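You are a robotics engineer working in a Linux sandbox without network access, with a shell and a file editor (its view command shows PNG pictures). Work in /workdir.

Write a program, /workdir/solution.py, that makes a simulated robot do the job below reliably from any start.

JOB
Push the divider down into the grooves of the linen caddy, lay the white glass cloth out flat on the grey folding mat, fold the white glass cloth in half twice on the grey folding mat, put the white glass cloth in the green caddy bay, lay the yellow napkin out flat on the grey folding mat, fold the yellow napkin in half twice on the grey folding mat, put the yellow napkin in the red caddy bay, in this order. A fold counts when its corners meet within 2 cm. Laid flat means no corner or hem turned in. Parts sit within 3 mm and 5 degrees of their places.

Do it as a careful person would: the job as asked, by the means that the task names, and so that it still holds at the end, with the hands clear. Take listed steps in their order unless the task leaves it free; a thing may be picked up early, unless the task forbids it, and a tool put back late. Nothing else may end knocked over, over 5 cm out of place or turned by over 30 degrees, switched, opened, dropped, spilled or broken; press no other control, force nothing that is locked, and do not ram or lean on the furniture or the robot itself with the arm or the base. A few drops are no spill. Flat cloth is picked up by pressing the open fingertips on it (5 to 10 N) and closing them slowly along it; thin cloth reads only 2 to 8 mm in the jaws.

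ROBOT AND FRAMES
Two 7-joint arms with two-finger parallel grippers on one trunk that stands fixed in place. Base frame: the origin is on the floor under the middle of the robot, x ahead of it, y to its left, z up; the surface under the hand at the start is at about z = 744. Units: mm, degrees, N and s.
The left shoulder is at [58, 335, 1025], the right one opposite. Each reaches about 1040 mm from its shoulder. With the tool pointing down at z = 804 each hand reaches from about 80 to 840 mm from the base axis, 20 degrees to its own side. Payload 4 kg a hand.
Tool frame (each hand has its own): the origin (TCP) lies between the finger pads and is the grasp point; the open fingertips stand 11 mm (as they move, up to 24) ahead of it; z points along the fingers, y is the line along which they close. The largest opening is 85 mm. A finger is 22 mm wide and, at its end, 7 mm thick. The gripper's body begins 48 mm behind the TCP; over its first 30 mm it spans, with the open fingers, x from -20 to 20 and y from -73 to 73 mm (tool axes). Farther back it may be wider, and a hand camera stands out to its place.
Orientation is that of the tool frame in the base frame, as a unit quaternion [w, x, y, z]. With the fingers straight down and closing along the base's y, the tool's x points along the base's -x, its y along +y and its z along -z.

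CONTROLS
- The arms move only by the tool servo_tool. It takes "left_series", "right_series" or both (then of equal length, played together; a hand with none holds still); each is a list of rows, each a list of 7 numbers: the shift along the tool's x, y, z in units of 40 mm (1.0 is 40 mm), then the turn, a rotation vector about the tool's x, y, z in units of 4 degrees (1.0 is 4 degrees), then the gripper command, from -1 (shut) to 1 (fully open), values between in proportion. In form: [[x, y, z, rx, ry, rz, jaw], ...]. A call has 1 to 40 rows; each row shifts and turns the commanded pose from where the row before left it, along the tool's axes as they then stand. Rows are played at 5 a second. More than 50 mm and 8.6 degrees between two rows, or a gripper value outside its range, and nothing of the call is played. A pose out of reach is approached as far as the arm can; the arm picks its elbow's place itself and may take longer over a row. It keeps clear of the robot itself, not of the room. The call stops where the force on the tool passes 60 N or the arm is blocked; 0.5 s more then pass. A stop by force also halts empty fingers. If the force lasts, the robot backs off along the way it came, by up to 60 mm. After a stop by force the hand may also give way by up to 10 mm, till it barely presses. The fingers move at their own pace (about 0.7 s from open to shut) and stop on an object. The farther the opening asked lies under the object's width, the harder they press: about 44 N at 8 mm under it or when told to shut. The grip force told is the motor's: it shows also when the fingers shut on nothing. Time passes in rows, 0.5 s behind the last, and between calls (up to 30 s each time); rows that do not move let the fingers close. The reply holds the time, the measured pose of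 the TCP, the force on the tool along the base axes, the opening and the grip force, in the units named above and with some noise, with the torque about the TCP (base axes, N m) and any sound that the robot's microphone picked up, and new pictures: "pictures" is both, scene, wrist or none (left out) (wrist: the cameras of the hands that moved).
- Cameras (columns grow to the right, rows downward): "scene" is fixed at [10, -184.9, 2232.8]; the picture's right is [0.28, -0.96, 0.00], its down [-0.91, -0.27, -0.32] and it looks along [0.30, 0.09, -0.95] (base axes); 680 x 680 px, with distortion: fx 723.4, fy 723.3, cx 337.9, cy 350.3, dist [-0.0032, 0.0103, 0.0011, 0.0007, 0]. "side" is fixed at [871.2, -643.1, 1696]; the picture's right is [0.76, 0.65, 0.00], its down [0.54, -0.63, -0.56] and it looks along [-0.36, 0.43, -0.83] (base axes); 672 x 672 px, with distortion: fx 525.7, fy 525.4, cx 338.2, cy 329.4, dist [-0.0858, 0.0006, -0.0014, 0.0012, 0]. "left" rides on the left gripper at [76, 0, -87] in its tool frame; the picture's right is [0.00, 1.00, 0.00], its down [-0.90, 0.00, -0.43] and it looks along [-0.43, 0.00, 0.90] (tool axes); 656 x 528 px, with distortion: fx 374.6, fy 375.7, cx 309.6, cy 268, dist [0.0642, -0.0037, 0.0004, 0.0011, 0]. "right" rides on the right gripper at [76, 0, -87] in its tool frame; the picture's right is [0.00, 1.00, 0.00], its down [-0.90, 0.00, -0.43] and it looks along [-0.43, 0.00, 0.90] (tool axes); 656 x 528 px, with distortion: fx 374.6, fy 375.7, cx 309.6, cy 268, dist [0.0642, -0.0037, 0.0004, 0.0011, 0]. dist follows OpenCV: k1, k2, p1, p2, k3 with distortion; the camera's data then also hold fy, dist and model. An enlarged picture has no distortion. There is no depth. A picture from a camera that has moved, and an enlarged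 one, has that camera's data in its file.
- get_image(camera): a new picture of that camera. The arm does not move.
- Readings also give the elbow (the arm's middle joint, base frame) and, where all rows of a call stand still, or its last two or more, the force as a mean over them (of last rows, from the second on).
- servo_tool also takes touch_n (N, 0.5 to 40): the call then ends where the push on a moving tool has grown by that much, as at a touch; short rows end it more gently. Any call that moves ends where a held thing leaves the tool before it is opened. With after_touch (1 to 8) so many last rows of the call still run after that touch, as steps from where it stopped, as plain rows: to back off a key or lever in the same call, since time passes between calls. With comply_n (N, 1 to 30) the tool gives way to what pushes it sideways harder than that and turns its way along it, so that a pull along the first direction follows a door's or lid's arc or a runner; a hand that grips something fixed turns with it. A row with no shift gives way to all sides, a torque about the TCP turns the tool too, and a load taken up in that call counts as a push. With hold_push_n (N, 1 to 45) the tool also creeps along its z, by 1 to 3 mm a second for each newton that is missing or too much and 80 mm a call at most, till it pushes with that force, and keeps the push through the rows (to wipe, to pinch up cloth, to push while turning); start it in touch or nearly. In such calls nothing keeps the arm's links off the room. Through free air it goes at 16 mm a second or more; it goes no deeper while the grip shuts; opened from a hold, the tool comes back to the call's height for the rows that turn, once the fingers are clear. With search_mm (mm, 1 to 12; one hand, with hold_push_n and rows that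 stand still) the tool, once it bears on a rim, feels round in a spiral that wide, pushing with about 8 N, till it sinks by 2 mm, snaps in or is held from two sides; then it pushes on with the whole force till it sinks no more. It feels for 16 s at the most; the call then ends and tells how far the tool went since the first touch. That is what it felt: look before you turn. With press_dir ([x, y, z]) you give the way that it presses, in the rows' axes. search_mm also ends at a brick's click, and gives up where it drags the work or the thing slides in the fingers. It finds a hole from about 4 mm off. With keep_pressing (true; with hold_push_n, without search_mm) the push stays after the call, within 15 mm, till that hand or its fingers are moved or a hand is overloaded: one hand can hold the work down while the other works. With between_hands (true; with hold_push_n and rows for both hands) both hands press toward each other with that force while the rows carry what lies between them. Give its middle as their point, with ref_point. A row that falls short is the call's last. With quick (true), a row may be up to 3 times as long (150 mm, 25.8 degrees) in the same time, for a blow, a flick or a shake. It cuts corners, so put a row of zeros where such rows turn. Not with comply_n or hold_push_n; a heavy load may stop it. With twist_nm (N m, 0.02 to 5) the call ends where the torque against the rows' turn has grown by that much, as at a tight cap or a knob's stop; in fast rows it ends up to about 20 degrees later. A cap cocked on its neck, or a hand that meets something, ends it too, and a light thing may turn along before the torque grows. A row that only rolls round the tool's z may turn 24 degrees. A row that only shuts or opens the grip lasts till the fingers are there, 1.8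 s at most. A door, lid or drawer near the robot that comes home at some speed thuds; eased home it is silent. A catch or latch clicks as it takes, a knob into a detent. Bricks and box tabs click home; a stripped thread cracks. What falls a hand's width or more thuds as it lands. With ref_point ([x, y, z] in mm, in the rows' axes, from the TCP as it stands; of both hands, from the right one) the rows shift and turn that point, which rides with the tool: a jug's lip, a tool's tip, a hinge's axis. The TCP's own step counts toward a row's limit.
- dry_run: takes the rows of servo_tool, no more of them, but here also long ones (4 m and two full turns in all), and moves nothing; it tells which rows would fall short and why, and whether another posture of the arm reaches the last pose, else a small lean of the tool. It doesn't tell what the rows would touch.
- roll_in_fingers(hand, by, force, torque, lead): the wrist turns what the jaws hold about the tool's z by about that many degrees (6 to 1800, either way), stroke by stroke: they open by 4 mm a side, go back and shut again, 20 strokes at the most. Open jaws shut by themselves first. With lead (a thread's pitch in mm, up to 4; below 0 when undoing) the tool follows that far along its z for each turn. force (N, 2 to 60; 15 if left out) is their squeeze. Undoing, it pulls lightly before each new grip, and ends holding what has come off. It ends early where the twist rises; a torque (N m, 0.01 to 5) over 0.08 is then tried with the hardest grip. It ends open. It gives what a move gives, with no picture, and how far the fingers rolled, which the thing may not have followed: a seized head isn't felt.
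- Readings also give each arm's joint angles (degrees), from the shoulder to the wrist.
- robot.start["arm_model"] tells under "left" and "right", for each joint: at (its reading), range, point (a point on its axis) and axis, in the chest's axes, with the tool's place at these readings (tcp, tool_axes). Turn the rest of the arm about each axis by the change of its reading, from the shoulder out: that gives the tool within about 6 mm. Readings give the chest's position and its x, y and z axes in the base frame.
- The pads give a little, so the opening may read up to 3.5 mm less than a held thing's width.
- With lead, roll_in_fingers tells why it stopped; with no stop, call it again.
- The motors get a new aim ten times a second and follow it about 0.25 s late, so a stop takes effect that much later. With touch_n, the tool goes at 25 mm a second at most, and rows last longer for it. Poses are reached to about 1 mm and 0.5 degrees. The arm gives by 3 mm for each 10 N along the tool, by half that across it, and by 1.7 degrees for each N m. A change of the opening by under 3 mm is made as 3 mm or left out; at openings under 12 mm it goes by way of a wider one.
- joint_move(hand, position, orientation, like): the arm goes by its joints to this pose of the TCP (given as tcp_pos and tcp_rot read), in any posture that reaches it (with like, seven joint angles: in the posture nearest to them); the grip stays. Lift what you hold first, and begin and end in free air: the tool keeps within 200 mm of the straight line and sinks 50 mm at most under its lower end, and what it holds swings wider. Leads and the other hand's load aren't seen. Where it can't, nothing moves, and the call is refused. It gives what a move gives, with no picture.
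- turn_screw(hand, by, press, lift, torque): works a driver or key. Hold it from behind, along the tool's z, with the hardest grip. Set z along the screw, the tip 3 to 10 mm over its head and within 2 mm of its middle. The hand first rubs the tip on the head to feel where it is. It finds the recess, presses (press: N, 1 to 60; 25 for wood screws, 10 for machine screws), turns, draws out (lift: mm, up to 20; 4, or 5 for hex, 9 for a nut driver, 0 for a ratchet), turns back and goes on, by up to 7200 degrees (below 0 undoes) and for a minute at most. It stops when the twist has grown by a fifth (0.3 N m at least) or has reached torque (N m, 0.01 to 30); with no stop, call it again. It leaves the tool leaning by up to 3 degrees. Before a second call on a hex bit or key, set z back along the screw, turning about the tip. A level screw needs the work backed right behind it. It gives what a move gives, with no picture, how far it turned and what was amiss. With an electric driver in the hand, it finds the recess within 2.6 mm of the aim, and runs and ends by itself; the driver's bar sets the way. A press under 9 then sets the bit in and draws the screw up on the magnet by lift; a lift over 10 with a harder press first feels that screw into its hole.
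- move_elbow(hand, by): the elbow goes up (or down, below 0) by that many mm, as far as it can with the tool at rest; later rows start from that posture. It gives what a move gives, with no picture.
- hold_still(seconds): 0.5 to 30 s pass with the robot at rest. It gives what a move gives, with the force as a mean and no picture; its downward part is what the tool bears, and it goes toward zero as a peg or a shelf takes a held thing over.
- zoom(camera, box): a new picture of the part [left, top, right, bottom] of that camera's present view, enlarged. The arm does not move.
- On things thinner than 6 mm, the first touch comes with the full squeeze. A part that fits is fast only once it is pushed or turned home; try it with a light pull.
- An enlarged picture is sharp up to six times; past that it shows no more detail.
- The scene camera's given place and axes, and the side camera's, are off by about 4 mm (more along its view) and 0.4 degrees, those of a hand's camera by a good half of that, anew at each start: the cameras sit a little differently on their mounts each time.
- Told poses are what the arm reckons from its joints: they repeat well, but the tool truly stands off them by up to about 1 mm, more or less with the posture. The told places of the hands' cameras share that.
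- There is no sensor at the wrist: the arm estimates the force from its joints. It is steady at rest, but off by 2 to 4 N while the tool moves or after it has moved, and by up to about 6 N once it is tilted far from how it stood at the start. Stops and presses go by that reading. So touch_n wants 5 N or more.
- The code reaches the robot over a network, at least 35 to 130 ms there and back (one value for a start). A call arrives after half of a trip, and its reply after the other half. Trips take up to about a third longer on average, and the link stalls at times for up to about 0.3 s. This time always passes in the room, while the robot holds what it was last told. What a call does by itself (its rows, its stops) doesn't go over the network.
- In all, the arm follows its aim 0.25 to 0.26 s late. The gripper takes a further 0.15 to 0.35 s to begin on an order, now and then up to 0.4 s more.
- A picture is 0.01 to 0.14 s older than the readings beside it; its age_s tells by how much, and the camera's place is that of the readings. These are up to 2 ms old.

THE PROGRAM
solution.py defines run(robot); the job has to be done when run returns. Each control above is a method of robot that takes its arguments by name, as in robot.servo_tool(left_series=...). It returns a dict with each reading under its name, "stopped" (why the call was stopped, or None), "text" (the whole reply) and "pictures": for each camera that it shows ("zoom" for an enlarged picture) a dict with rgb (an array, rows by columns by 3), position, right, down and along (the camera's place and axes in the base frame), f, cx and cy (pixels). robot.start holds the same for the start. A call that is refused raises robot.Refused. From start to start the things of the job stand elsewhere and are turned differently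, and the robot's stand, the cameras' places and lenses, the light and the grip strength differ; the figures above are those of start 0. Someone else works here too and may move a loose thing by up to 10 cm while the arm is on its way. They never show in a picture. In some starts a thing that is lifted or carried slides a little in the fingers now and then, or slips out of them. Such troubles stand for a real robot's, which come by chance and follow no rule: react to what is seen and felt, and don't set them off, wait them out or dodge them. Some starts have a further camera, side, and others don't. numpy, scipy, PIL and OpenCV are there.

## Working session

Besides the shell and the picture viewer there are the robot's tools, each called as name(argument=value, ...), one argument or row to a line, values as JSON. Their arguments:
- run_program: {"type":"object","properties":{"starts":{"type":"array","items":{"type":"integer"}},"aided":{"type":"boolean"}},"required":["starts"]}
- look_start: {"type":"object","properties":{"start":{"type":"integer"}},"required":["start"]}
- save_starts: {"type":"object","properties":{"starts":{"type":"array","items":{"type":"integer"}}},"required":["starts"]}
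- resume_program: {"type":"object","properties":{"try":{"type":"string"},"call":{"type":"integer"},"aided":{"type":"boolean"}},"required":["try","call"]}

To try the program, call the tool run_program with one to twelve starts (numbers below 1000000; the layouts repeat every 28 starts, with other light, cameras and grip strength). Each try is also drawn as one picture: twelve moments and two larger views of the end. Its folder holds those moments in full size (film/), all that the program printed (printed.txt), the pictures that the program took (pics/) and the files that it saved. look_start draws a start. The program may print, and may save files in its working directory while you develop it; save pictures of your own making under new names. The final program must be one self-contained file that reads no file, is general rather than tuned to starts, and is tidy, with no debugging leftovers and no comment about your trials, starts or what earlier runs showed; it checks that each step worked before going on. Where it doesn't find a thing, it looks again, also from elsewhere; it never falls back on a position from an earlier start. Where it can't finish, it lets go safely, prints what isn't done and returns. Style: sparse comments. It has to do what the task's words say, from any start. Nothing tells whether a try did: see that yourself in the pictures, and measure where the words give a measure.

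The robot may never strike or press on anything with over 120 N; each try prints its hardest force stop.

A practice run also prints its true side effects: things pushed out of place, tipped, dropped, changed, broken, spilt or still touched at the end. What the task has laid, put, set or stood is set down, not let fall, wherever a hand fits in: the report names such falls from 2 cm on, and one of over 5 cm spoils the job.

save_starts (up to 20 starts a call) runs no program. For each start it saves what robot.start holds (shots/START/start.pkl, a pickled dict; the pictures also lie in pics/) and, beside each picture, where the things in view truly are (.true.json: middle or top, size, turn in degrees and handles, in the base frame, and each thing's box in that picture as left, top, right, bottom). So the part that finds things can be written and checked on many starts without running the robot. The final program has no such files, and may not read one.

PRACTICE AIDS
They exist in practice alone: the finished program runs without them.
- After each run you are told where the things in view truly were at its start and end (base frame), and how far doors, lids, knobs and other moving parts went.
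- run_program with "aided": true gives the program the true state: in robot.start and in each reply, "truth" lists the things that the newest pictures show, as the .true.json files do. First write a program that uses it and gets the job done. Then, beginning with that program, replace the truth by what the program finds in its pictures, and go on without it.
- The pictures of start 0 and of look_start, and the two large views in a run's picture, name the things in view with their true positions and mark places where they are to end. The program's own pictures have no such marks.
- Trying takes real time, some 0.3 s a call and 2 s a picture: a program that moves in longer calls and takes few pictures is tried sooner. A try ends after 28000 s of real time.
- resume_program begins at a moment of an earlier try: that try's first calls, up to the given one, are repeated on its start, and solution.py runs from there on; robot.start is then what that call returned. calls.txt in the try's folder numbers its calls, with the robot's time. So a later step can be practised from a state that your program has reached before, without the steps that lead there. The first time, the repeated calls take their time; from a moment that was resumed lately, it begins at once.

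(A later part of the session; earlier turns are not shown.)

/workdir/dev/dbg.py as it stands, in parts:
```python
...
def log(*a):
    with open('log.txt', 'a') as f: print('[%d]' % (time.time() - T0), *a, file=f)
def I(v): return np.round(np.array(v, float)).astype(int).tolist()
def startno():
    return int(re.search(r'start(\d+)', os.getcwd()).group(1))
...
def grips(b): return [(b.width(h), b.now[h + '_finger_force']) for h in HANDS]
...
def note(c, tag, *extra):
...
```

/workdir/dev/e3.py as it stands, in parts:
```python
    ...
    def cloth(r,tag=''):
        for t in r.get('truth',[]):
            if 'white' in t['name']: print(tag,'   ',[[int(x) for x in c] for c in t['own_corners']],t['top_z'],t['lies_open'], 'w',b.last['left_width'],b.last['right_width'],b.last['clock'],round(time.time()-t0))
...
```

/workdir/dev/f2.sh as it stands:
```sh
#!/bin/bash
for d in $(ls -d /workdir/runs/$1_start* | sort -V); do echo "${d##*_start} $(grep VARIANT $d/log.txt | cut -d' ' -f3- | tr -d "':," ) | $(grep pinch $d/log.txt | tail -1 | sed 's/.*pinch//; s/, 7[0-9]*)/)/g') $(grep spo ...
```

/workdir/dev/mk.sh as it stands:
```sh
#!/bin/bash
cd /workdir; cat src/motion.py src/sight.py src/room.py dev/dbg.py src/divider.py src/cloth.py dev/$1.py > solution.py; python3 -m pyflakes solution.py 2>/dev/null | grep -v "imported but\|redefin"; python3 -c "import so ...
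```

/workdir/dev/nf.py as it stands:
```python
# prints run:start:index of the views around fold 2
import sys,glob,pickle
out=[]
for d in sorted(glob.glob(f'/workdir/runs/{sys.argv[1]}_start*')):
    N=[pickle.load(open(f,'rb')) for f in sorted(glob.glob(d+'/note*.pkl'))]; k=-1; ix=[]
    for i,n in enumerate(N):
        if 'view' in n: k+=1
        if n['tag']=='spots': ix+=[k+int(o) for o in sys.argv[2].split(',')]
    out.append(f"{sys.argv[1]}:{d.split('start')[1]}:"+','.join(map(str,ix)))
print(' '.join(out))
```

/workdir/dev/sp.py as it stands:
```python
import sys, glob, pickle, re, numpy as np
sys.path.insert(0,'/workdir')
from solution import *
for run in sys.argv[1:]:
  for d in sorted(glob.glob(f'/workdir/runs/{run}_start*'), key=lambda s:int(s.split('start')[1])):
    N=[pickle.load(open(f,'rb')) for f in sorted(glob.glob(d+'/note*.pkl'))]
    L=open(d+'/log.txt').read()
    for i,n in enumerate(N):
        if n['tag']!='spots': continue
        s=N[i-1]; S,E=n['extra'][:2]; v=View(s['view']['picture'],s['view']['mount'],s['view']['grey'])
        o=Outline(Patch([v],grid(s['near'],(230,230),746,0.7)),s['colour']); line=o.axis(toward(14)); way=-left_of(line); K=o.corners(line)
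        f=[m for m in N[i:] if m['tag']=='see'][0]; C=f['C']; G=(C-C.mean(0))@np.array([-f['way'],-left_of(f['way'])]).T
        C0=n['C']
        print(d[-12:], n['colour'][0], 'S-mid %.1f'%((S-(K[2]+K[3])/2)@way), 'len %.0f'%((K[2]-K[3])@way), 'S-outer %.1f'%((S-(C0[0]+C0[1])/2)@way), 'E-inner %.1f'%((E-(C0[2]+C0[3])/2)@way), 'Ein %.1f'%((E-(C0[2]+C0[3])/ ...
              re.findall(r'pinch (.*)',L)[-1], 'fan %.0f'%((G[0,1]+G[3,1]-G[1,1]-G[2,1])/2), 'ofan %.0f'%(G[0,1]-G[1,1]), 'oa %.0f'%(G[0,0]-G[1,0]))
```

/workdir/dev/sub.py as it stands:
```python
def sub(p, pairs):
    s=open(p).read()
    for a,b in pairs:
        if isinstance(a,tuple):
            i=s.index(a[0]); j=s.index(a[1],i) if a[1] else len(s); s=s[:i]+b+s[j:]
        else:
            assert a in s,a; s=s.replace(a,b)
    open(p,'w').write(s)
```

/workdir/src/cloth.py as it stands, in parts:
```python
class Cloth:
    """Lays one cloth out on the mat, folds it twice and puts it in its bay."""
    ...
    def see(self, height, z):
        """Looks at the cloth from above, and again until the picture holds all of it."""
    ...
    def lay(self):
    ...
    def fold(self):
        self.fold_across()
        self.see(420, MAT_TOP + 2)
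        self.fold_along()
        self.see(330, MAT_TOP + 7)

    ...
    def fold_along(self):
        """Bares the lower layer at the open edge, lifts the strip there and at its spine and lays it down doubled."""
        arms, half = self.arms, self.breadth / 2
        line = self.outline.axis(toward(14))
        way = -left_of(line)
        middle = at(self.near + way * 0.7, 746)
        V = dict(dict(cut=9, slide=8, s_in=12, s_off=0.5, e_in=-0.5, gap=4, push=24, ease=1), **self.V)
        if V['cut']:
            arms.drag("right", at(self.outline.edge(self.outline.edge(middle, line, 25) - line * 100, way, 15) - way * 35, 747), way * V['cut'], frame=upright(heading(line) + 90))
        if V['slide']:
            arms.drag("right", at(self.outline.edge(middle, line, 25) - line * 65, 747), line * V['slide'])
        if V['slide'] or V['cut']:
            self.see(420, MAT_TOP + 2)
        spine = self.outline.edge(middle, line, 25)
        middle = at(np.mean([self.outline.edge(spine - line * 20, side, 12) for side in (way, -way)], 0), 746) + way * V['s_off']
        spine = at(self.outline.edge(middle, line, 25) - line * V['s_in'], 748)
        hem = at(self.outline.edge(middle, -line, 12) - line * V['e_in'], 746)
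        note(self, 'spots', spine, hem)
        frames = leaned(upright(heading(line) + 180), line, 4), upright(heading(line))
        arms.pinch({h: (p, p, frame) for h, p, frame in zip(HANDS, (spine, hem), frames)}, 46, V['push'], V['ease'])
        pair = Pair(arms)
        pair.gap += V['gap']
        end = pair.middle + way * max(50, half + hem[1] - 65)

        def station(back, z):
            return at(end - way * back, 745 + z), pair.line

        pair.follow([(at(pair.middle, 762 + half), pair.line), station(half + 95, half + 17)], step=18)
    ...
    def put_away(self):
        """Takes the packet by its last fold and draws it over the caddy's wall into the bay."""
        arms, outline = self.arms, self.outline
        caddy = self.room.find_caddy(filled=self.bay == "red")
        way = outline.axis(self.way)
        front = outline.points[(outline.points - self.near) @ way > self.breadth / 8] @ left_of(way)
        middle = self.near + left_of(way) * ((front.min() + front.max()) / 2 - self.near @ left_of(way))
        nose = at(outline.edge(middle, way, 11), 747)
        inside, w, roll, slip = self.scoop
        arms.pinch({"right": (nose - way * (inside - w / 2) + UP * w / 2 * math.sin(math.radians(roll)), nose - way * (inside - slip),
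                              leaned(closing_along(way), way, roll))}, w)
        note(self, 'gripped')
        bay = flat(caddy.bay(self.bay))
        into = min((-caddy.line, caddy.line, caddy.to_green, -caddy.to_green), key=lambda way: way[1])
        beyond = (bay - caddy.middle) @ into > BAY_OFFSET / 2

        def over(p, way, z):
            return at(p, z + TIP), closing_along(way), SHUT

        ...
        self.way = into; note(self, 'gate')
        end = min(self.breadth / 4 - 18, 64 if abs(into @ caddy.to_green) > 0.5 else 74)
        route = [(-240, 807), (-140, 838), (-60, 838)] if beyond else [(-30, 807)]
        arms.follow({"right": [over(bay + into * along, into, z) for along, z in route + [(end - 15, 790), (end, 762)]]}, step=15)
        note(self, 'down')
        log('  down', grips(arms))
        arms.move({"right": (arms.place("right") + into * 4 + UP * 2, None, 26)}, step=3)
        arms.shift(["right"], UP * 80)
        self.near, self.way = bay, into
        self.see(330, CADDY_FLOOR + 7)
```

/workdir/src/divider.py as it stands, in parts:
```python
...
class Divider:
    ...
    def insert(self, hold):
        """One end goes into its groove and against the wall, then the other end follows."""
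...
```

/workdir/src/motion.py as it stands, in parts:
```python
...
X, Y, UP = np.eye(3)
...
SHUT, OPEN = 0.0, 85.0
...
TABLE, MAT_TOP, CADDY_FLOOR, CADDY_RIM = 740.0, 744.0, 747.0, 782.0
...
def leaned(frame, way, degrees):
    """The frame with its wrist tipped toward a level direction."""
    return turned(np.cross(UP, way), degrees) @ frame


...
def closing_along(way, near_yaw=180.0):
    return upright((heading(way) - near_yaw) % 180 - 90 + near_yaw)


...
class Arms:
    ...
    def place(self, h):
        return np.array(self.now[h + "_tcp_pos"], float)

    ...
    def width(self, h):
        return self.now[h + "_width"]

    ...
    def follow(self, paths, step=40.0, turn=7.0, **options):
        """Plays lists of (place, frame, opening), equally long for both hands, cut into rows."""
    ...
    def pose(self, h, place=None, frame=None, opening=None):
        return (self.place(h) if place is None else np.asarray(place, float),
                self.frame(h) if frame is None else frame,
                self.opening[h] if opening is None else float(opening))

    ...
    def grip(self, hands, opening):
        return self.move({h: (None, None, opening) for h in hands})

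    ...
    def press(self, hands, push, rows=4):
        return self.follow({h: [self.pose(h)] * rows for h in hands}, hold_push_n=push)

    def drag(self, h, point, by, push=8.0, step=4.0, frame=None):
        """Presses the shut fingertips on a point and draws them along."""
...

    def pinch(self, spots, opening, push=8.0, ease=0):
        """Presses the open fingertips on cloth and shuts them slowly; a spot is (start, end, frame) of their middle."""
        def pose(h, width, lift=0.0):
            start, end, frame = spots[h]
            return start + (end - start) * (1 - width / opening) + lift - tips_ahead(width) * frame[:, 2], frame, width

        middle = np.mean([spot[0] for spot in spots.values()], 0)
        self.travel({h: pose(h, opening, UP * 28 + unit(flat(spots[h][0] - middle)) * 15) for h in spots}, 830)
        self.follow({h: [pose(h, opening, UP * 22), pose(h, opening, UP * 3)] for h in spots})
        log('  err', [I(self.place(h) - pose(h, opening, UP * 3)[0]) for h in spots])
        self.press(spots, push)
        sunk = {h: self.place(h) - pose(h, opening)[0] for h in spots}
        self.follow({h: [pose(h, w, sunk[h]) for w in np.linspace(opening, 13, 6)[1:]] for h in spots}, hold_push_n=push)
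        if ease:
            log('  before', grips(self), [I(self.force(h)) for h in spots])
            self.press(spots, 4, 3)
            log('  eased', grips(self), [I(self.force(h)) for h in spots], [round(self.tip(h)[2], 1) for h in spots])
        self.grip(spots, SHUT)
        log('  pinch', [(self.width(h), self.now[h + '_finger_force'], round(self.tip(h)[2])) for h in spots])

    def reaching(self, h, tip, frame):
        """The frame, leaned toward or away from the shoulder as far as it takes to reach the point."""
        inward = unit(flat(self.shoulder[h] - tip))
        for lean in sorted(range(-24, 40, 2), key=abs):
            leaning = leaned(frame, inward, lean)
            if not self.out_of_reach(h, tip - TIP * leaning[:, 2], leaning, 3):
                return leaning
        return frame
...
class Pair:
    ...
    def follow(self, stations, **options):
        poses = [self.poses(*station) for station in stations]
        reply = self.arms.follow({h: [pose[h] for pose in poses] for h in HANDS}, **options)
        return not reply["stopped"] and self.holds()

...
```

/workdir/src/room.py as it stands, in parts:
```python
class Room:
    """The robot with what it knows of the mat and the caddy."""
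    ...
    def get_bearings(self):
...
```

View /workdir/pics/m.png

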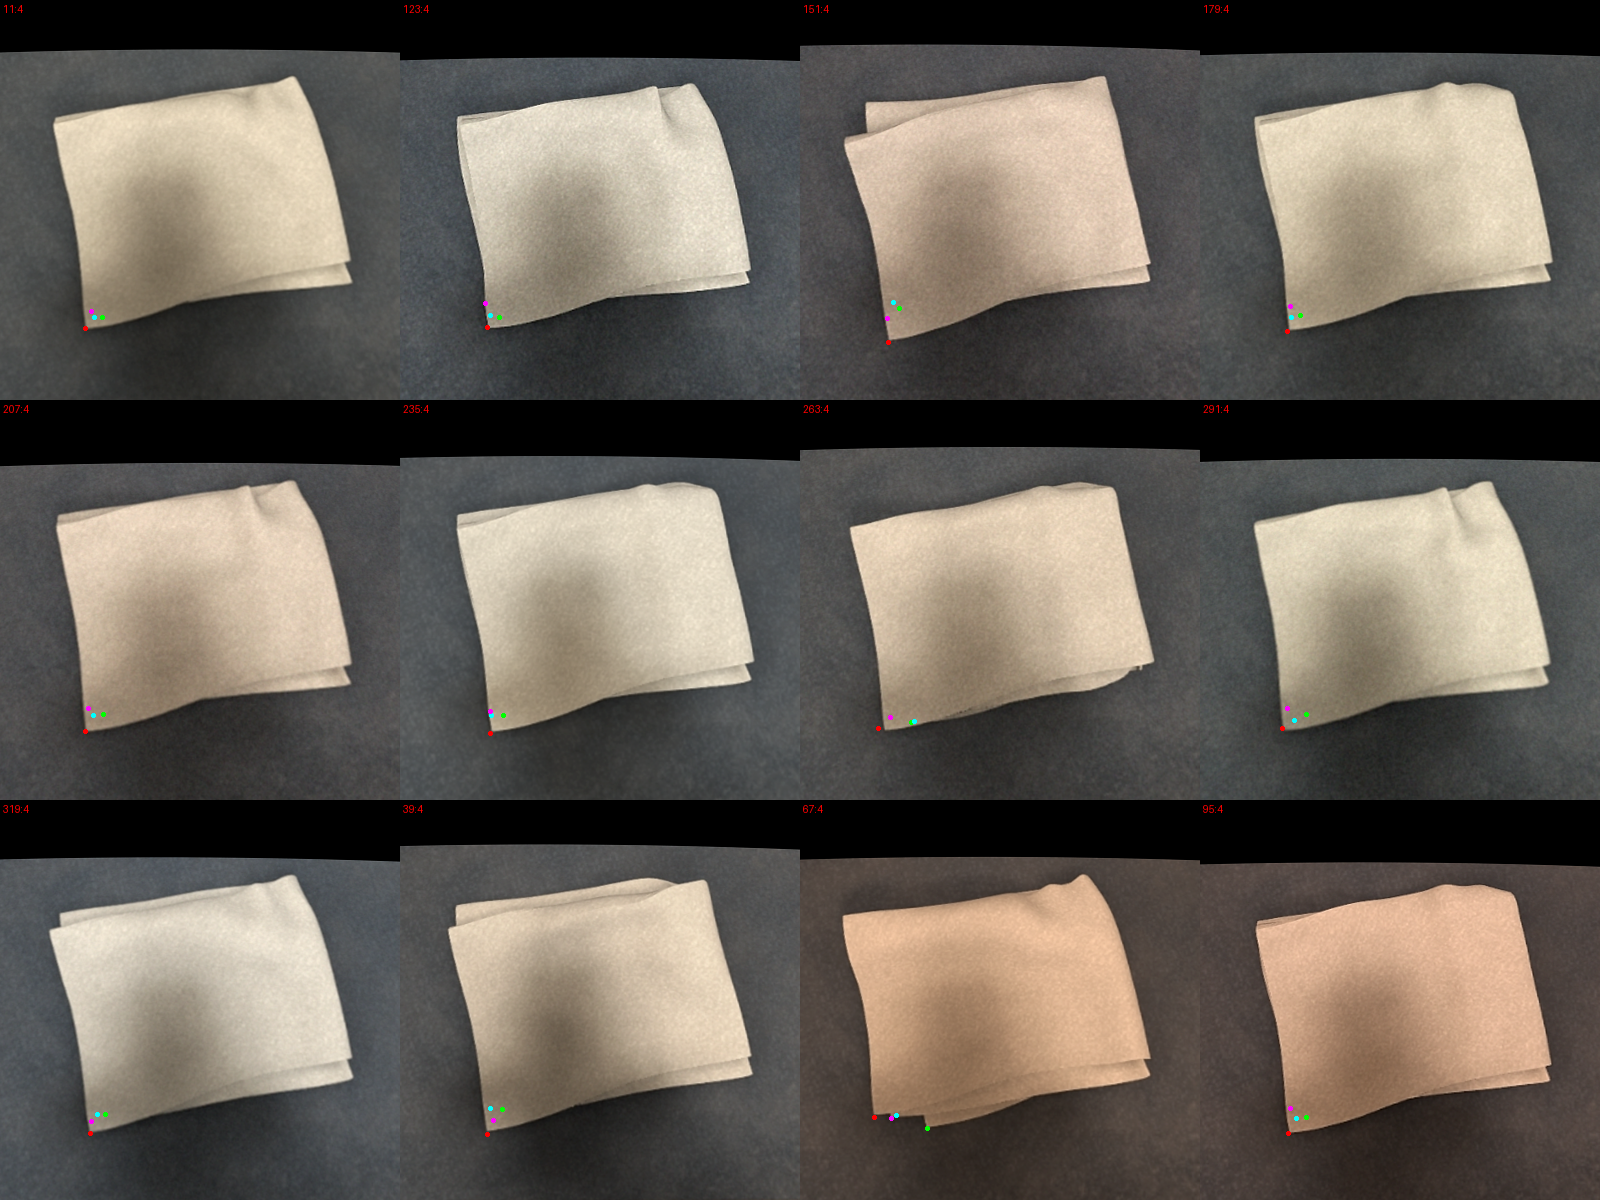

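```bash
cd /workdir && python3 - <<'E'
import sys; sys.path.insert(0,'dev')
from sub import sub
sub('src/motion.py',[("def pinch(self, spots, opening, push=8.0, ease=0):","def pinch(self, spots, opening, push=8.0, still=False):"),
(("        log('  err', [I(self.place(h)","        log('  pinch'"),
'''        self.press(spots, push)
        sunk = {h: self.place(h) - pose(h, opening)[0] for h in spots}
        steps = np.linspace(opening, 13, 6)[1:]
        for _ in range(4):
            paths = {h: [self.pose(h, None, None, min(w, self.opening[h])) if still else pose(h, min(w, self.opening[h]), sunk[h]) for w in steps] for h in spots}
            t = self.now['clock']
            if not self.follow(paths, hold_push_n=push)["stopped"]:
                break
            log('  stopped', grips(self))
            self.opening.update({h: max(13, self.width(h)) for h in spots})
            steps = steps[steps <= max(self.opening[h] for h in spots)]
            self.press(spots, push)
        log('  closed', grips(self), round(self.now['clock'] - t, 1))
        if push > 10:
            self.press(spots, 4, 3)
        self.grip(spots, SHUT)
''')])
sub('src/cloth.py',[("dict(cut=9, slide=8, s_in=12, s_off=0.5, e_in=-0.5, gap=4, push=24, ease=1)","dict(cut=8, slide=8, s_in=12, s_off=0.5, e_in=-0.5, gap=4, push=24, still=False)"),
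("V['push'], V['ease'])","V['push'], V['still'])"),
("        inside, w, roll, slip = self.scoop\n","        inside, w, roll, slip, push = self.scoop\n"),
("leaned(closing_along(way), way, roll))}, w)","leaned(closing_along(way), way, roll))}, w, push)"),
('''        self.near, self.way = bay, into
        self.see(330, CADDY_FLOOR + 7)''','''        self.near, self.way = bay, into
        if end < self.breadth / 4 - 20:
            note(self, 'released')
            arms.drag("right", bay + into * 55 + UP * 9, into * 14, 6, 3)
        self.see(330, CADDY_FLOOR + 7)''')])
E
cat > dev/e46.py <<'E'

def run(robot):
    room = Room(robot); room.get_bearings(); n = [12, 14, 16, 18, 3, 6].index(startno() % 28)
    for k, args in enumerate((('white', 280, 360, 'green'), ('yellow', 302, 299, 'red'))):
        c = Cloth(room, *args)
        c.V = dict(gap=(4, 7)[(n + k) % 2], still=n >= 3)
        c.scoop = [(22, 30, 8, 0, 8), (22, 30, 10, 0, 18), (24, 34, 10, 8, 18)][(n + k) % 3]
        log('VARIANT', c.colour, c.V, c.scoop)
        try:
            c.lay(); c.fold(); c.put_away()
        except Trouble as t: log('TROUBLE', t); return
E
cat > dev/f3.sh <<'E'
#!/bin/bash
for d in $(ls -d /workdir/runs/$1_start* | sort -V); do echo "== ${d##*_start}"; grep -E "VARIANT|TROUBLE|SPREAD|spots|!!|stopped|Error|Trace|NUDGE|REDO${2:+|$2}" $d/log.txt | grep -vE "gate|down a" | sed 's/^\[[0-9]*\] //; s/len.*t [0-9]*//; s/ at \[.*//; s/^white //; s/^yellow //' | tr -d ",':" | cut -c1-110; done
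E
chmod +x dev/f3.sh; dev/mk.sh e46
```

```text
(no output)
```

run_program(
  starts=[12,14,16,18,3,6],
  aided=true,
)

```text
start 12: the program ran to its end; ended at 431 s after 161 calls; force stops 0; side effects: none; picture: runs/052_start12/film.png
truly, at the start (base frame, mm): linen caddy middle [592.0, -418.0, 761.0], turned -91.0 degrees; divider middle [741.0, -45.0, 781.0], turned -90.0 degrees; white glass cloth middle [478.0, 343.0, 741.0], its own corners [[307.0, 504.0, 732.0], [364.0, 149.0, 745.0], [642.0, 185.0, 743.0], [582.0, 542.0, 741.0]], 100% lying open; grey folding mat top [535.0, -45.0, 744.0], turned -90.0 degrees; green caddy bay top [492.0, -417.0, 747.0], turned -91.0 degrees; yellow napkin middle [744.0, 315.0, 741.0], its own corners [[668.0, 523.0, 741.0], [542.0, 248.0, 741.0], [815.0, 116.0, 741.0], [941.0, 391.0, 742.0]], 100% lying open; red caddy bay top [692.0, -419.0, 747.0], turned -91.0 degrees; slotted rest middle [741.0, -45.0, 752.0], turned -90.0 degrees
truly, at the end (base frame, mm): linen caddy middle [592.0, -418.0, 761.0], turned -91.0 degrees; divider middle [741.0, -45.0, 781.0], turned -90.0 degrees; white glass cloth middle [493.0, -416.0, 751.0], its own corners [[413.0, -329.0, 749.0], [433.0, -335.0, 748.0], [434.0, -331.0, 749.0], [429.0, -328.0, 750.0]], 27% lying open; grey folding mat top [535.0, -45.0, 744.0], turned -90.0 degrees; green caddy bay top [492.0, -417.0, 747.0], turned -91.0 degrees; yellow napkin middle [692.0, -419.0, 750.0], its own corners [[613.0, -350.0, 750.0], [624.0, -347.0, 748.0], [626.0, -347.0, 748.0], [626.0, -341.0, 749.0]], 27% lying open; red caddy bay top [692.0, -419.0, 747.0], turned -91.0 degrees; leaflet middle [912.0, -310.0, 873.0], turned -91.0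 degrees; slotted rest middle [741.0, -45.0, 752.0], turned -90.0 degrees

start 14: the program ran to its end; ended at 424 s after 162 calls; force stops 0; side effects: none; picture: runs/052_start14/film.png
truly, at the start (base frame, mm): linen caddy middle [601.0, -518.0, 761.0], turned -89.0 degrees; divider middle [796.0, -82.0, 781.0], turned -90.0 degrees; white glass cloth middle [525.0, 227.0, 741.0], its own corners [[379.0, 413.0, 741.0], [382.0, 52.0, 741.0], [662.0, 46.0, 746.0], [659.0, 407.0, 742.0]], 100% lying open; grey folding mat top [585.0, -145.0, 744.0], turned -90.0 degrees; green caddy bay top [501.0, -521.0, 747.0], turned -89.0 degrees; yellow napkin middle [767.0, 269.0, 740.0], its own corners [[592.0, 405.0, 741.0], [630.0, 105.0, 741.0], [932.0, 138.0, 741.0], [893.0, 438.0, 742.0]], 100% lying open; red caddy bay top [701.0, -516.0, 747.0], turned -89.0 degrees; slotted rest middle [796.0, -82.0, 752.0], turned -90.0 degrees
truly, at the end (base frame, mm): linen caddy middle [601.0, -518.0, 761.0], turned -89.0 degrees; divider middle [796.0, -82.0, 781.0], turned -90.0 degrees; white glass cloth middle [509.0, -523.0, 751.0], its own corners [[438.0, -434.0, 749.0], [447.0, -442.0, 748.0], [448.0, -438.0, 749.0], [455.0, -432.0, 750.0]], 27% lying open; grey folding mat top [585.0, -145.0, 744.0], turned -90.0 degrees; green caddy bay top [501.0, -521.0, 747.0], turned -89.0 degrees; yellow napkin middle [708.0, -516.0, 751.0], its own corners [[607.0, -469.0, 747.0], [666.0, -430.0, 748.0], [661.0, -422.0, 748.0], [628.0, -452.0, 748.0]], 30% lying open; red caddy bay top [701.0, -516.0, 747.0], turned -89.0 degrees; leaflet middle [926.0, -496.0, 873.0], turned -88.0 degrees

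start 16: the program ran to its end; ended at 406 s after 147 calls; force stops 0; side effects: none; picture: runs/052_start16/film.png
truly, at the start (base frame, mm): linen caddy middle [524.0, -381.0, 761.0], turned -95.0 degrees; divider middle [694.0, -80.0, 781.0], turned -91.0 degrees; white glass cloth middle [455.0, 419.0, 741.0], its own corners [[321.0, 614.0, 741.0], [301.0, 254.0, 741.0], [580.0, 229.0, 743.0], [600.0, 590.0, 741.0]], 100% lying open; grey folding mat top [485.0, 5.0, 744.0], turned -90.0 degrees; green caddy bay top [425.0, -372.0, 747.0], turned -95.0 degrees; yellow napkin middle [679.0, 360.0, 741.0], its own corners [[569.0, 553.0, 741.0], [491.0, 261.0, 741.0], [782.0, 176.0, 741.0], [861.0, 468.0, 742.0]], 100% lying open; red caddy bay top [624.0, -391.0, 747.0], turned -95.0 degrees; slotted rest middle [694.0, -80.0, 752.0], turned -91.0 degrees; leaflet middle [864.0, -266.0, 873.0], turned -90.0 degrees
truly, at the end (base frame, mm): linen caddy middle [524.0, -381.0, 761.0], turned -95.0 degrees; divider middle [694.0, -80.0, 781.0], turned -91.0 degrees; white glass cloth middle [428.0, -375.0, 752.0], its own corners [[366.0, -283.0, 752.0], [377.0, -287.0, 748.0], [380.0, -280.0, 750.0], [385.0, -278.0, 752.0]], 27% lying open; grey folding mat top [485.0, 5.0, 744.0], turned -90.0 degrees; green caddy bay top [425.0, -372.0, 747.0], turned -95.0 degrees; yellow napkin middle [619.0, -391.0, 751.0], its own corners [[538.0, -320.0, 755.0], [554.0, -323.0, 747.0], [549.0, -319.0, 748.0], [548.0, -317.0, 749.0]], 26% lying open; red caddy bay top [624.0, -391.0, 747.0], turned -95.0 degrees; leaflet middle [864.0, -266.0, 873.0], turned -90.0 degrees; slotted rest middle [694.0, -80.0, 752.0], turned -91.0 degrees

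start 18: the program ran to its end; ended at 421 s after 158 calls; force stops 1, the hardest at 67 N; side effects: none; picture: runs/052_start18/film.png
truly, at the start (base frame, mm): linen caddy middle [624.0, -434.0, 761.0], turned -173.0 degrees; divider middle [817.0, 83.0, 781.0], turned -85.0 degrees; white glass cloth middle [531.0, 399.0, 741.0], its own corners [[443.0, 619.0, 741.0], [355.0, 273.0, 716.0], [611.0, 186.0, 746.0], [710.0, 534.0, 741.0]], 100% lying open; grey folding mat top [585.0, 5.0, 744.0], turned -90.0 degrees; green caddy bay top [613.0, -335.0, 747.0], turned -173.0 degrees; yellow napkin middle [797.0, 333.0, 741.0], its own corners [[679.0, 521.0, 741.0], [613.0, 225.0, 742.0], [908.0, 153.0, 741.0], [974.0, 448.0, 742.0]], 100% lying open; red caddy bay top [635.0, -533.0, 747.0], turned -173.0 degrees; slotted rest middle [817.0, 83.0, 752.0], turned -85.0 degrees
truly, at the end (base frame, mm): linen caddy middle [624.0, -434.0, 761.0], turned -173.0 degrees; divider middle [817.0, 83.0, 781.0], turned -85.0 degrees; white glass cloth middle [628.0, -343.0, 751.0], its own corners [[546.0, -270.0, 752.0], [555.0, -274.0, 748.0], [553.0, -266.0, 749.0], [548.0, -265.0, 751.0]], 27% lying open; grey folding mat top [585.0, 5.0, 744.0], turned -90.0 degrees; green caddy bay top [613.0, -335.0, 747.0], turned -173.0 degrees; yellow napkin middle [633.0, -535.0, 750.0], its own corners [[552.0, -492.0, 752.0], [544.0, -470.0, 748.0], [544.0, -470.0, 749.0], [560.0, -482.0, 750.0]], 29% lying open; red caddy bay top [636.0, -533.0, 747.0], turned -173.0 degrees; leaflet middle [919.0, -381.0, 873.0], turned -86.0 degrees

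start 3: the program ran to its end; ended at 436 s after 160 calls; force stops 0; side effects: none; picture: runs/052_start3/film.png
truly, at the start (base frame, mm): linen caddy middle [620.0, -468.0, 761.0], turned 78.0 degrees; divider middle [817.0, -36.0, 781.0], turned -87.0 degrees; white glass cloth middle [540.0, 294.0, 741.0], its own corners [[382.0, 471.0, 741.0], [408.0, 111.0, 747.0], [688.0, 123.0, 746.0], [662.0, 483.0, 741.0]], 100% lying open; grey folding mat top [585.0, -95.0, 744.0], turned -90.0 degrees; green caddy bay top [718.0, -489.0, 747.0], turned 78.0 degrees; yellow napkin middle [787.0, 273.0, 741.0], its own corners [[588.0, 372.0, 741.0], [686.0, 86.0, 746.0], [975.0, 178.0, 741.0], [877.0, 464.0, 742.0]], 100% lying open; red caddy bay top [522.0, -448.0, 747.0], turned 78.0 degrees
truly, at the end (base frame, mm): linen caddy middle [620.0, -468.0, 761.0], turned 78.0 degrees; divider middle [817.0, -36.0, 781.0], turned -87.0 degrees; white glass cloth middle [699.0, -470.0, 755.0], its own corners [[654.0, -414.0, 761.0], [603.0, -400.0, 748.0], [594.0, -382.0, 749.0], [675.0, -388.0, 753.0]], 32% lying open; grey folding mat top [585.0, -95.0, 744.0], turned -90.0 degrees; green caddy bay top [718.0, -489.0, 747.0], turned 78.0 degrees; yellow napkin middle [516.0, -450.0, 752.0], its own corners [[442.0, -378.0, 752.0], [452.0, -378.0, 748.0], [452.0, -377.0, 749.0], [446.0, -374.0, 750.0]], 26% lying open; red caddy bay top [522.0, -448.0, 747.0], turned 78.0 degrees

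start 6: the program ran to its end; ended at 427 s after 164 calls; force stops 1, the hardest at 60 N; side effects: none; picture: runs/052_start6/film.png
truly, at the start (base frame, mm): linen caddy middle [518.0, -532.0, 761.0], turned -173.0 degrees; divider middle [746.0, -59.0, 781.0], turned -74.0 degrees; white glass cloth middle [455.0, 252.0, 742.0], its own corners [[302.0, 433.0, 741.0], [318.0, 72.0, 745.0], [599.0, 76.0, 746.0], [582.0, 437.0, 742.0]], 100% lying open; grey folding mat top [485.0, -95.0, 744.0], turned -90.0 degrees; green caddy bay top [506.0, -433.0, 747.0], turned -173.0 degrees; yellow napkin middle [701.0, 295.0, 740.0], its own corners [[557.0, 464.0, 741.0], [533.0, 163.0, 741.0], [835.0, 133.0, 741.0], [859.0, 435.0, 742.0]], 100% lying open; red caddy bay top [530.0, -631.0, 747.0], turned -173.0 degrees; leaflet middle [790.0, -409.0, 873.0], turned -87.0 degrees
truly, at the end (base frame, mm): linen caddy middle [518.0, -532.0, 761.0], turned -173.0 degrees; divider middle [746.0, -59.0, 781.0], turned -74.0 degrees; white glass cloth middle [509.0, -428.0, 751.0], its own corners [[428.0, -366.0, 755.0], [443.0, -363.0, 748.0], [439.0, -346.0, 764.0], [433.0, -346.0, 768.0]], 30% lying open; grey folding mat top [485.0, -95.0, 744.0], turned -90.0 degrees; green caddy bay top [506.0, -432.0, 747.0], turned -173.0 degrees; yellow napkin middle [536.0, -616.0, 752.0], its own corners [[454.0, -550.0, 750.0], [464.0, -585.0, 748.0], [470.0, -534.0, 752.0], [462.0, -534.0, 754.0]], 28% lying open; red caddy bay top [530.0, -631.0, 747.0], turned -173.0 degrees; leaflet middle [790.0, -409.0, 873.0], turned -87.0 degrees
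```

```bash
cd /workdir && dev/f3.sh 052; grep -h "closed" runs/052_start18/log.txt; python3 dev/np.py 6 320 135 $(python3 dev/nf.py 052 1,2)
```

```text
== 3
VARIANT white {gap 4 still True} (22 30 10 0 18)
spots gapL [0 -1] gapR [1 12]  [[117 3] [-17 3]]
  !! 180.1 stopped in row 4 (left hand) the held thing left the tool; the commanded pose is now the measured o
gripped a [19 -23 -11 15] b [-35 30 42 -37] SPREAD 89
see a [-13 -10 6 17] b [-26 27 40 -41] SPREAD 81
VARIANT yellow {gap 7 still True} (24 34 10 8 18)
spots gapL [14 -9] gapR [-1 4]  [[129 4] [-7 2]]
draped a [3 -5 0 2] b [1 -2 -3 4] SPREAD 9
see a [5 -6 -1 1] b [1 -1 -3 3] SPREAD 12
gripped a [0 -1 1 1] b [5 -3 -4 2] SPREAD 10
see a [-2 0 1 2] b [6 -4 -4 3] SPREAD 11
== 6
VARIANT white {gap 7 still True} (24 34 10 8 18)
spots gapL [1 8] gapR [2 15]  [[118 3] [-17 3]]
draped a [4 -17 6 7] b [-6 -3 2 7] SPREAD 27
see a [4 -17 6 7] b [-6 -3 2 7] SPREAD 26
gripped a [-2 -15 8 9] b [-3 -4 1 6] SPREAD 26
released a [-6 -2 4 4] b [7 -7 -3 3] SPREAD 33
  !! 249.7 stopped in row 6 (right hand) the force on the tool passed its limit at 60 N (the readings are from
see a [-10 -9 9 10] b [8 -6 -4 2] SPREAD 30
VARIANT yellow {gap 4 still True} (22 30 8 0 8)
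spots gapL [14 -5] gapR [0 7]  [[128 4] [-9 3]]
draped a [9 -17 3 5] b [5 -11 0 6] SPREAD 31
see a [10 -17 3 5] b [6 -11 0 6] SPREAD 32
gripped a [10 -17 3 4] b [6 -12 0 6] SPREAD 33
see a [2 -34 16 17] b [8 3 -10 -2] SPREAD 52
== 12
VARIANT white {gap 4 still False} (22 30 8 0 8)
spots gapL [8 4] gapR [0 10]  [[116 3] [-14 2]]
draped a [2 -4 0 2] b [14 -5 -7 -1] SPREAD 21
see a [2 -4 -1 3] b [14 -5 -7 -1] SPREAD 21
gripped a [2 -4 -1 3] b [14 -5 -7 -1] SPREAD 21
see a [1 -4 0 3] b [14 -6 -7 -2] SPREAD 21
VARIANT yellow {gap 7 still False} (22 30 10 0 18)
spots gapL [2 -2] gapR [-1 10]  [[129 5] [-9 4]]
  !! 359.4 stopped in row 4 (left hand) the held thing left the tool; the commanded pose is now the measured o
  stopped [(16.4 0.0) (16.0 0.5)]
draped a [4 -4 -2 2] b [5 0 -3 -2] SPREAD 10
see a [4 -4 -2 2] b [5 0 -2 -2] SPREAD 9
gripped a [2 -4 -1 4] b [6 0 -3 -3] SPREAD 9
see a [-4 -1 -1 5] b [9 -2 -4 -4] SPREAD 16
== 14
VARIANT white {gap 7 still False} (22 30 10 0 18)
spots gapL [7 7] gapR [2 11]  [[117 3] [-13 4]]
draped a [5 -6 0 1] b [6 1 1 -8] SPREAD 15
see a [4 -6 1 2] b [6 2 0 -8] SPREAD 15
gripped a [2 -5 1 2] b [8 1 0 -9] SPREAD 17
see a [3 -5 -2 4] b [9 0 -1 -8] SPREAD 17
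VARIANT yellow {gap 4 still False} (24 34 10 8 18)
  !! 299.4 stopped in row 3 (right hand) the held thing left the tool; the commanded pose is now the measured 
  stopped [(24.4 0.4) (36.8 0.1)]
spots gapL [12 -6] gapR [-2 5]  [[130 3] [-8 2]]
draped a [1 1 9 -11] b [21 -24 -15 18] SPREAD 45
see a [-1 4 9 -12] b [21 -22 -15 17] SPREAD 43
see a [-1 4 9 -12] b [21 -22 -15 17] SPREAD 43
gripped a [-15 10 15 -10] b [24 -23 -16 15] SPREAD 53
see a [-25 13 21 -9] b [34 -26 -21 13] SPREAD 72
== 16
VARIANT white {gap 4 still False} (24 34 10 8 18)
spots gapL [6 1] gapR [3 12]  [[119 2] [-11 2]]
draped a [-1 -4 2 3] b [7 1 -1 -7] SPREAD 15
see a [-1 -4 2 3] b [7 1 -1 -7] SPREAD 15
gripped a [-4 -3 4 3] b [9 0 -1 -7] SPREAD 18
see a [-2 -5 2 5] b [11 0 -3 -8] SPREAD 20
VARIANT yellow {gap 7 still False} (22 30 8 0 8)
spots gapL [9 -4] gapR [-2 5]  [[130 5] [-7 4]]
draped a [6 -4 1 -2] b [1 -3 1 1] SPREAD 13
see a [7 -5 0 -2] b [2 -3 1 0] SPREAD 15
gripped a [5 -4 1 -1] b [4 -4 0 0] SPREAD 14
see a [-1 -3 1 3] b [9 -7 -2 0] SPREAD 18
== 18
VARIANT white {gap 7 still True} (22 30 8 0 8)
spots gapL [4 1] gapR [1 13]  [[116 2] [-14 1]]
draped a [5 -11 1 5] b [-1 -2 0 4] SPREAD 17
see a [6 -11 1 5] b [-1 -2 -1 4] SPREAD 17
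gripped a [4 -10 1 5] b [0 -2 -1 3] SPREAD 17
released a [0 -6 2 4] b [4 -4 -2 2] SPREAD 13
  !! 219.9 stopped in row 7 (right hand) the force on the tool passed its limit at 67 N (the readings are from
see a [0 -6 2 5] b [4 -4 -2 2] SPREAD 13
VARIANT yellow {gap 4 still True} (22 30 10 0 18)
spots gapL [8 -5] gapR [-5 6]  [[128 4] [-9 3]]
draped a [0 1 1 -2] b [-14 12 12 -9] SPREAD 26
see a [0 1 1 -3] b [-13 12 11 -9] SPREAD 25
gripped a [-5 2 2 0] b [-7 9 9 -12] SPREAD 21
see a [-14 9 9 -5] b [-1 5 5 -10] SPREAD 24
[100]   closed [(12.5, 1.7), (12.5, 0.6)] 2.1
[231]   closed [(10.5, 1.9), (11.2, 0.9)] 3.4
[417]   closed [(12.0, 9.2), (12.5, 6.6)] 3.4
[591]   closed [(85.2, 0.2), (11.5, 2.5)] 1.6
[772]   closed [(13.2, 0.1), (11.2, 0.0)] 2.4
[918]   closed [(10.0, 1.4), (10.5, 2.3)] 2.2
[1104]   closed [(11.5, 4.4), (12.5, 5.3)] 2.4
[1250]   closed [(85.2, 0.1), (11.5, 4.4)] 1.7
```

View /workdir/pics/m.png

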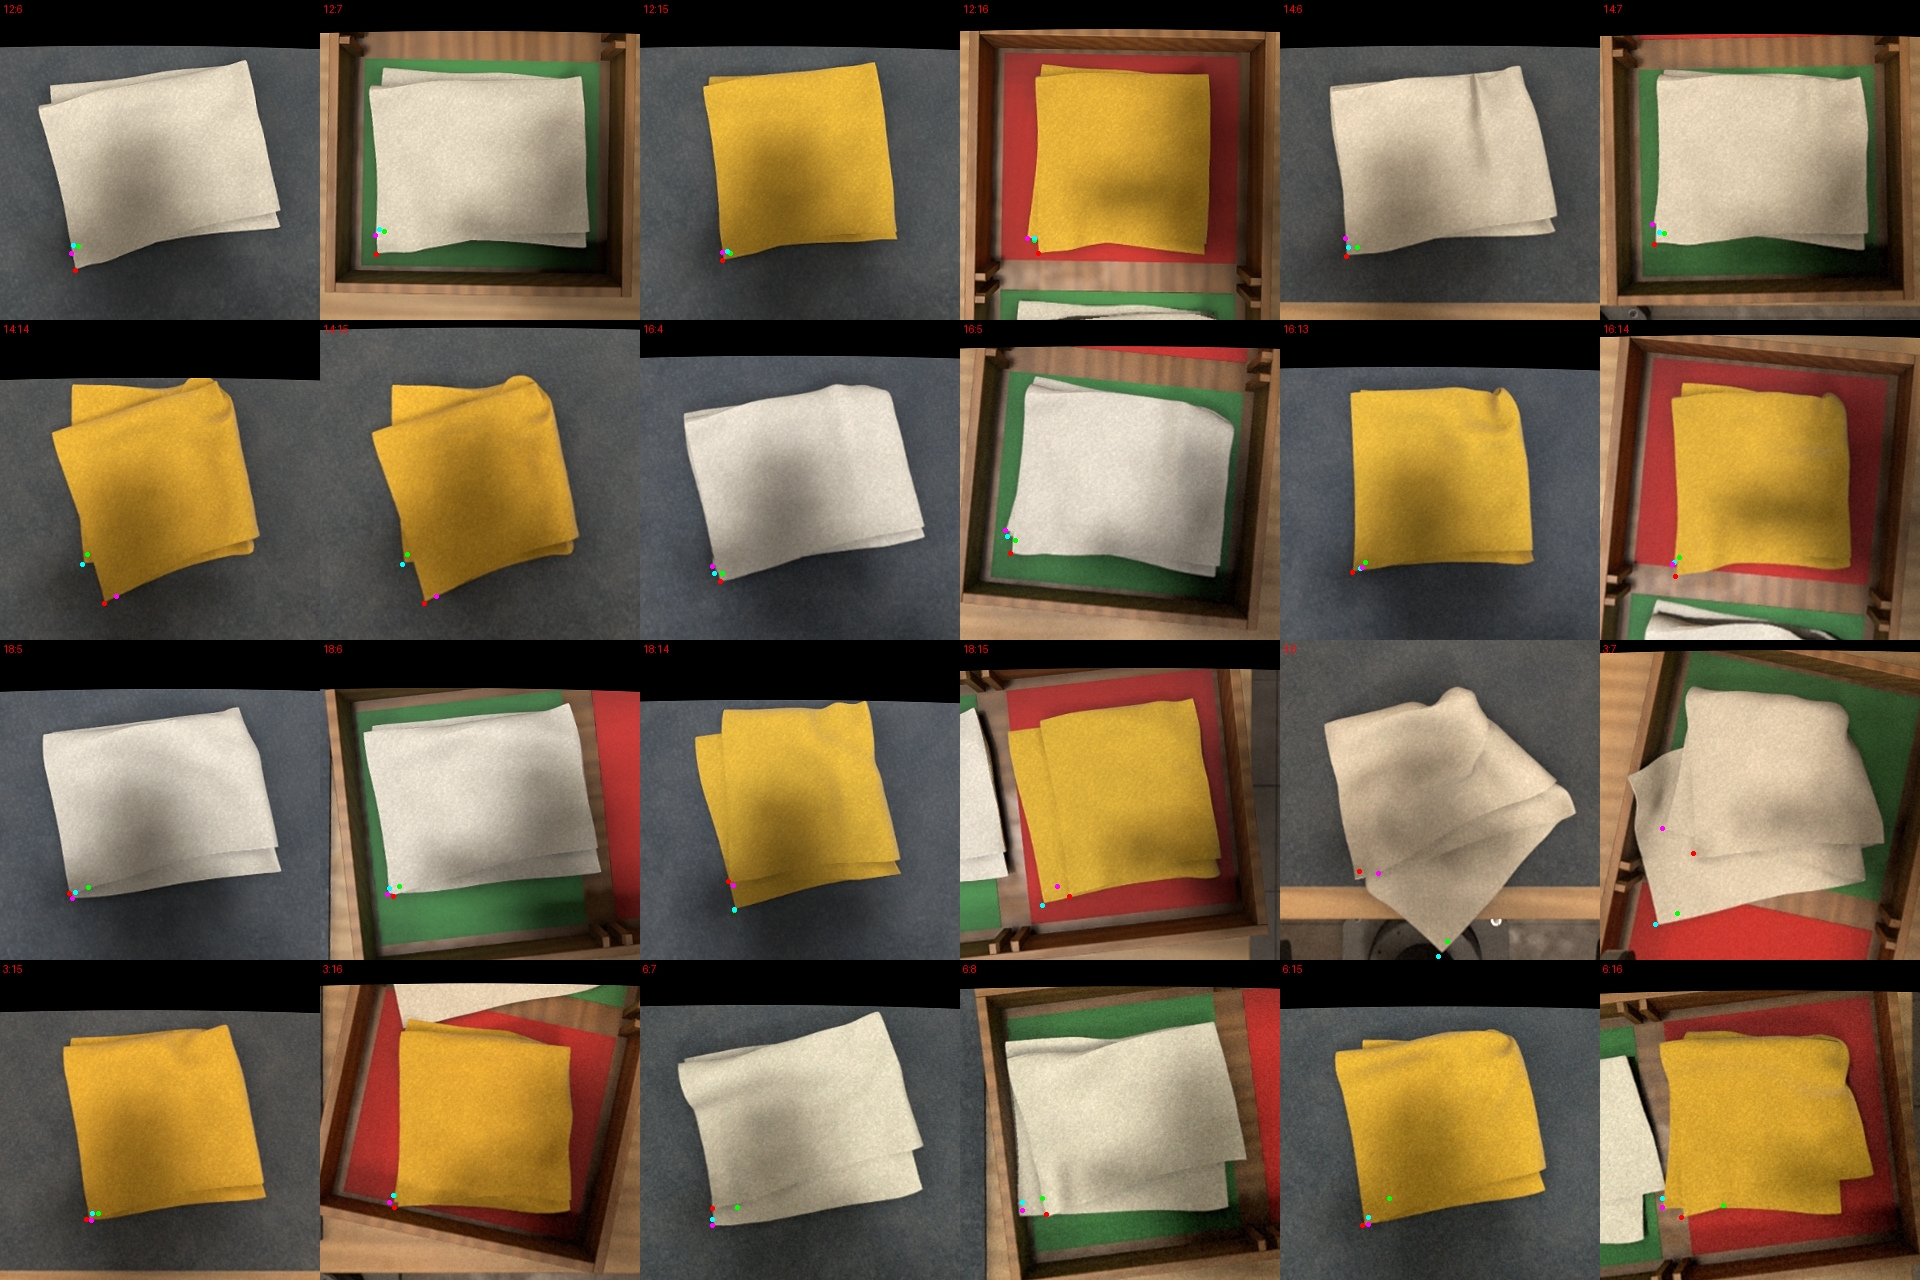

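```bash
cd /workdir && grep -E -A14 "VARIANT white" runs/052_start3/log.txt | tail -1 >/dev/null; grep -E "pinch|closed|hang|!!|SHORT" runs/052_start3/log.txt | sed 's/^\[[0-9]*\] //' | cut -c1-170 | sed -n 7,14p; for s in 6 14 18; do echo == $s; grep -E "pinch|closed|hang s|!!|SHORT|gapL" runs/052_start$s/log.txt | sed 's/^\[[0-9]*\] //' | cut -c1-150 | tail -12 | head -10; done; python3 dev/sp.py 052 | sed 's/\[.*\]//'
```

```text
  closed [(13.9, 3.2), (13.9, 1.4)] 3.7
  pinch [(5.6, 6.6, 747), (2.6, 5.1, 745)]
  !! 180.1 stopped in row 4 (left hand): the held thing left the tool; the commanded pose is now the measured one []
  hang s [-147, 133, 148, -149] b [52, 67, 68, 53] z [2, 2, 0, 0] [(0.0, 28.7), (2.6, 5.4)]
  closed [(85.1, 0.1), (13.2, 4.8)] 1.6
  pinch [(4.0, 5.2, 747)]
  closed [(12.9, 0.8), (11.2, 0.9)] 2.2
  pinch [(2.6, 3.1, 741), (2.3, 5.6, 742)]
== 6
  closed [(12.0, 1.1), (11.5, 1.1)] 1.5
  pinch [(2.4, 4.7, 742), (3.1, 6.6, 741)]
  closed [(12.7, 1.9), (12.0, 1.8)] 3.4
  pinch [(4.3, 2.8, 745), (3.6, 2.9, 745)]
yellow see gapL [12, 2] gapR [4, 8] len 295 302 [[-54, -161, 1], [-121, 133, 1]] 758.0 0.52 t 337 
yellow see gapL [14, -5] gapR [0, 7] len 289 302 [[-54, -161, 1], [-121, 133, 1]] 759.0 0.53 t 354 
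yellow spots gapL [14, -5] gapR [0, 7] len 289 302 [[-54, -161, 1], [-121, 133, 1]] 759.0 0.53 t 354 [[128, 4], [-9, 3]]
  closed [(13.9, 0.9), (12.7, 4.5)] 3.1
  pinch [(4.1, 3.7, 746), (1.9, 7.1, 745)]
  hang s [-21, 11, 18, -19] b [52, 38, 55, 56] z [28, 41, 27, 29] [(2.4, 25.9), (1.9, 7.0)]
== 14
  pinch [(2.3, 8.7, 741), (2.1, 32.8, 741)]
  !! 299.4 stopped in row 3 (right hand): the held thing left the tool; the commanded pose is now the measured one []
  closed [(11.5, 2.2), (12.8, 0.1)] 3.3
  pinch [(2.7, 3.9, 745), (2.7, 5.6, 745)]
yellow see gapL [10, 2] gapR [1, 6] len 299 303 [[-85, -145, 1], [-146, 152, 1]] 758.0 0.53 t 330 
yellow see gapL [12, -6] gapR [-2, 5] len 293 303 [[-85, -145, 1], [-146, 152, 1]] 759.0 0.53 t 347 
yellow spots gapL [12, -6] gapR [-2, 5] len 293 303 [[-85, -145, 1], [-146, 152, 1]] 759.0 0.53 t 347 [[130, 3], [-8, 2]]
  closed [(14.1, 0.5), (12.8, 5.4)] 3.3
  pinch [(3.6, 9.6, 746), (3.1, 8.9, 746)]
  hang s [-16, 3, 7, -11] b [68, 28, 46, 72] z [38, 26, 26, 43] [(3.6, 9.2), (2.1, 4.9)]
== 18
  closed [(13.2, 0.1), (11.2, 0.0)] 2.4
  pinch [(2.5, 7.4, 742), (2.5, 7.7, 741)]
  closed [(10.0, 1.4), (10.5, 2.3)] 2.2
  pinch [(2.5, 8.8, 746), (2.5, 4.8, 745)]
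yellow see gapL [5, 2] gapR [-1, 6] len 298 302 [[-61, -159, 1], [-133, 134, 1]] 759.0 0.53 t 323 
yellow see gapL [8, -5] gapR [-5, 6] len 291 302 [[-61, -159, 2], [-133, 134, 1]] 759.0 0.53 t 340 
yellow spots gapL [8, -5] gapR [-5, 6] len 291 302 [[-61, -159, 2], [-133, 134, 1]] 759.0 0.53 t 340 [[128, 4], [-9, 3]]
  closed [(11.5, 4.4), (12.5, 5.3)] 2.4
  pinch [(2.8, 4.6, 746), (2.0, 5.3, 745)]
  hang s [-16, -7, -6, -13] b [34, 60, 67, 41] z [28, 27, 24, 29] [(2.0, 42.1), (2.0, 5.6)]
s/052_start3 w S-mid 1.0 len 362 S-outer 6.7 E-inner 0.0 Ein -17.0  fan -77 ofan -74 oa 59
s/052_start3 y S-mid 2.1 len 301 S-outer 4.0 E-inner 3.1 Ein -10.4  fan 4 ofan 3 oa 11
s/052_start6 w S-mid -0.0 len 358 S-outer 9.2 E-inner -2.5 Ein -18.0  fan 1 ofan -3 oa 21
s/052_start6 y S-mid 1.4 len 298 S-outer 6.0 E-inner 2.5 Ein -12.7  fan 11 ofan 17 oa 27
/052_start12 w S-mid 1.4 len 361 S-outer 6.8 E-inner -1.7 Ein -16.4  fan 13 ofan 19 oa 7
/052_start12 y S-mid -0.4 len 294 S-outer 7.7 E-inner 1.9 Ein -9.6  fan 2 ofan 5 oa 7
/052_start14 w S-mid 0.9 len 362 S-outer 9.0 E-inner -0.8 Ein -15.0  fan -2 ofan 5 oa 10
/052_start14 y S-mid 1.0 len 298 S-outer 3.6 E-inner 2.5 Ein -10.8  fan 38 ofan 43 oa -5
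/052_start16 w S-mid 1.9 len 363 S-outer 6.9 E-inner -1.6 Ein -13.0  fan 0 ofan 6 oa 4
/052_start16 y S-mid 0.8 len 299 S-outer 6.0 E-inner 3.8 Ein -8.7  fan 2 ofan 5 oa 13
/052_start18 w S-mid 0.9 len 361 S-outer 5.3 E-inner -2.0 Ein -15.4  fan 3 ofan 1 oa 17
/052_start18 y S-mid 1.1 len 296 S-outer 3.7 E-inner 2.8 Ein -10.1  fan -22 ofan -24 oa -1
```

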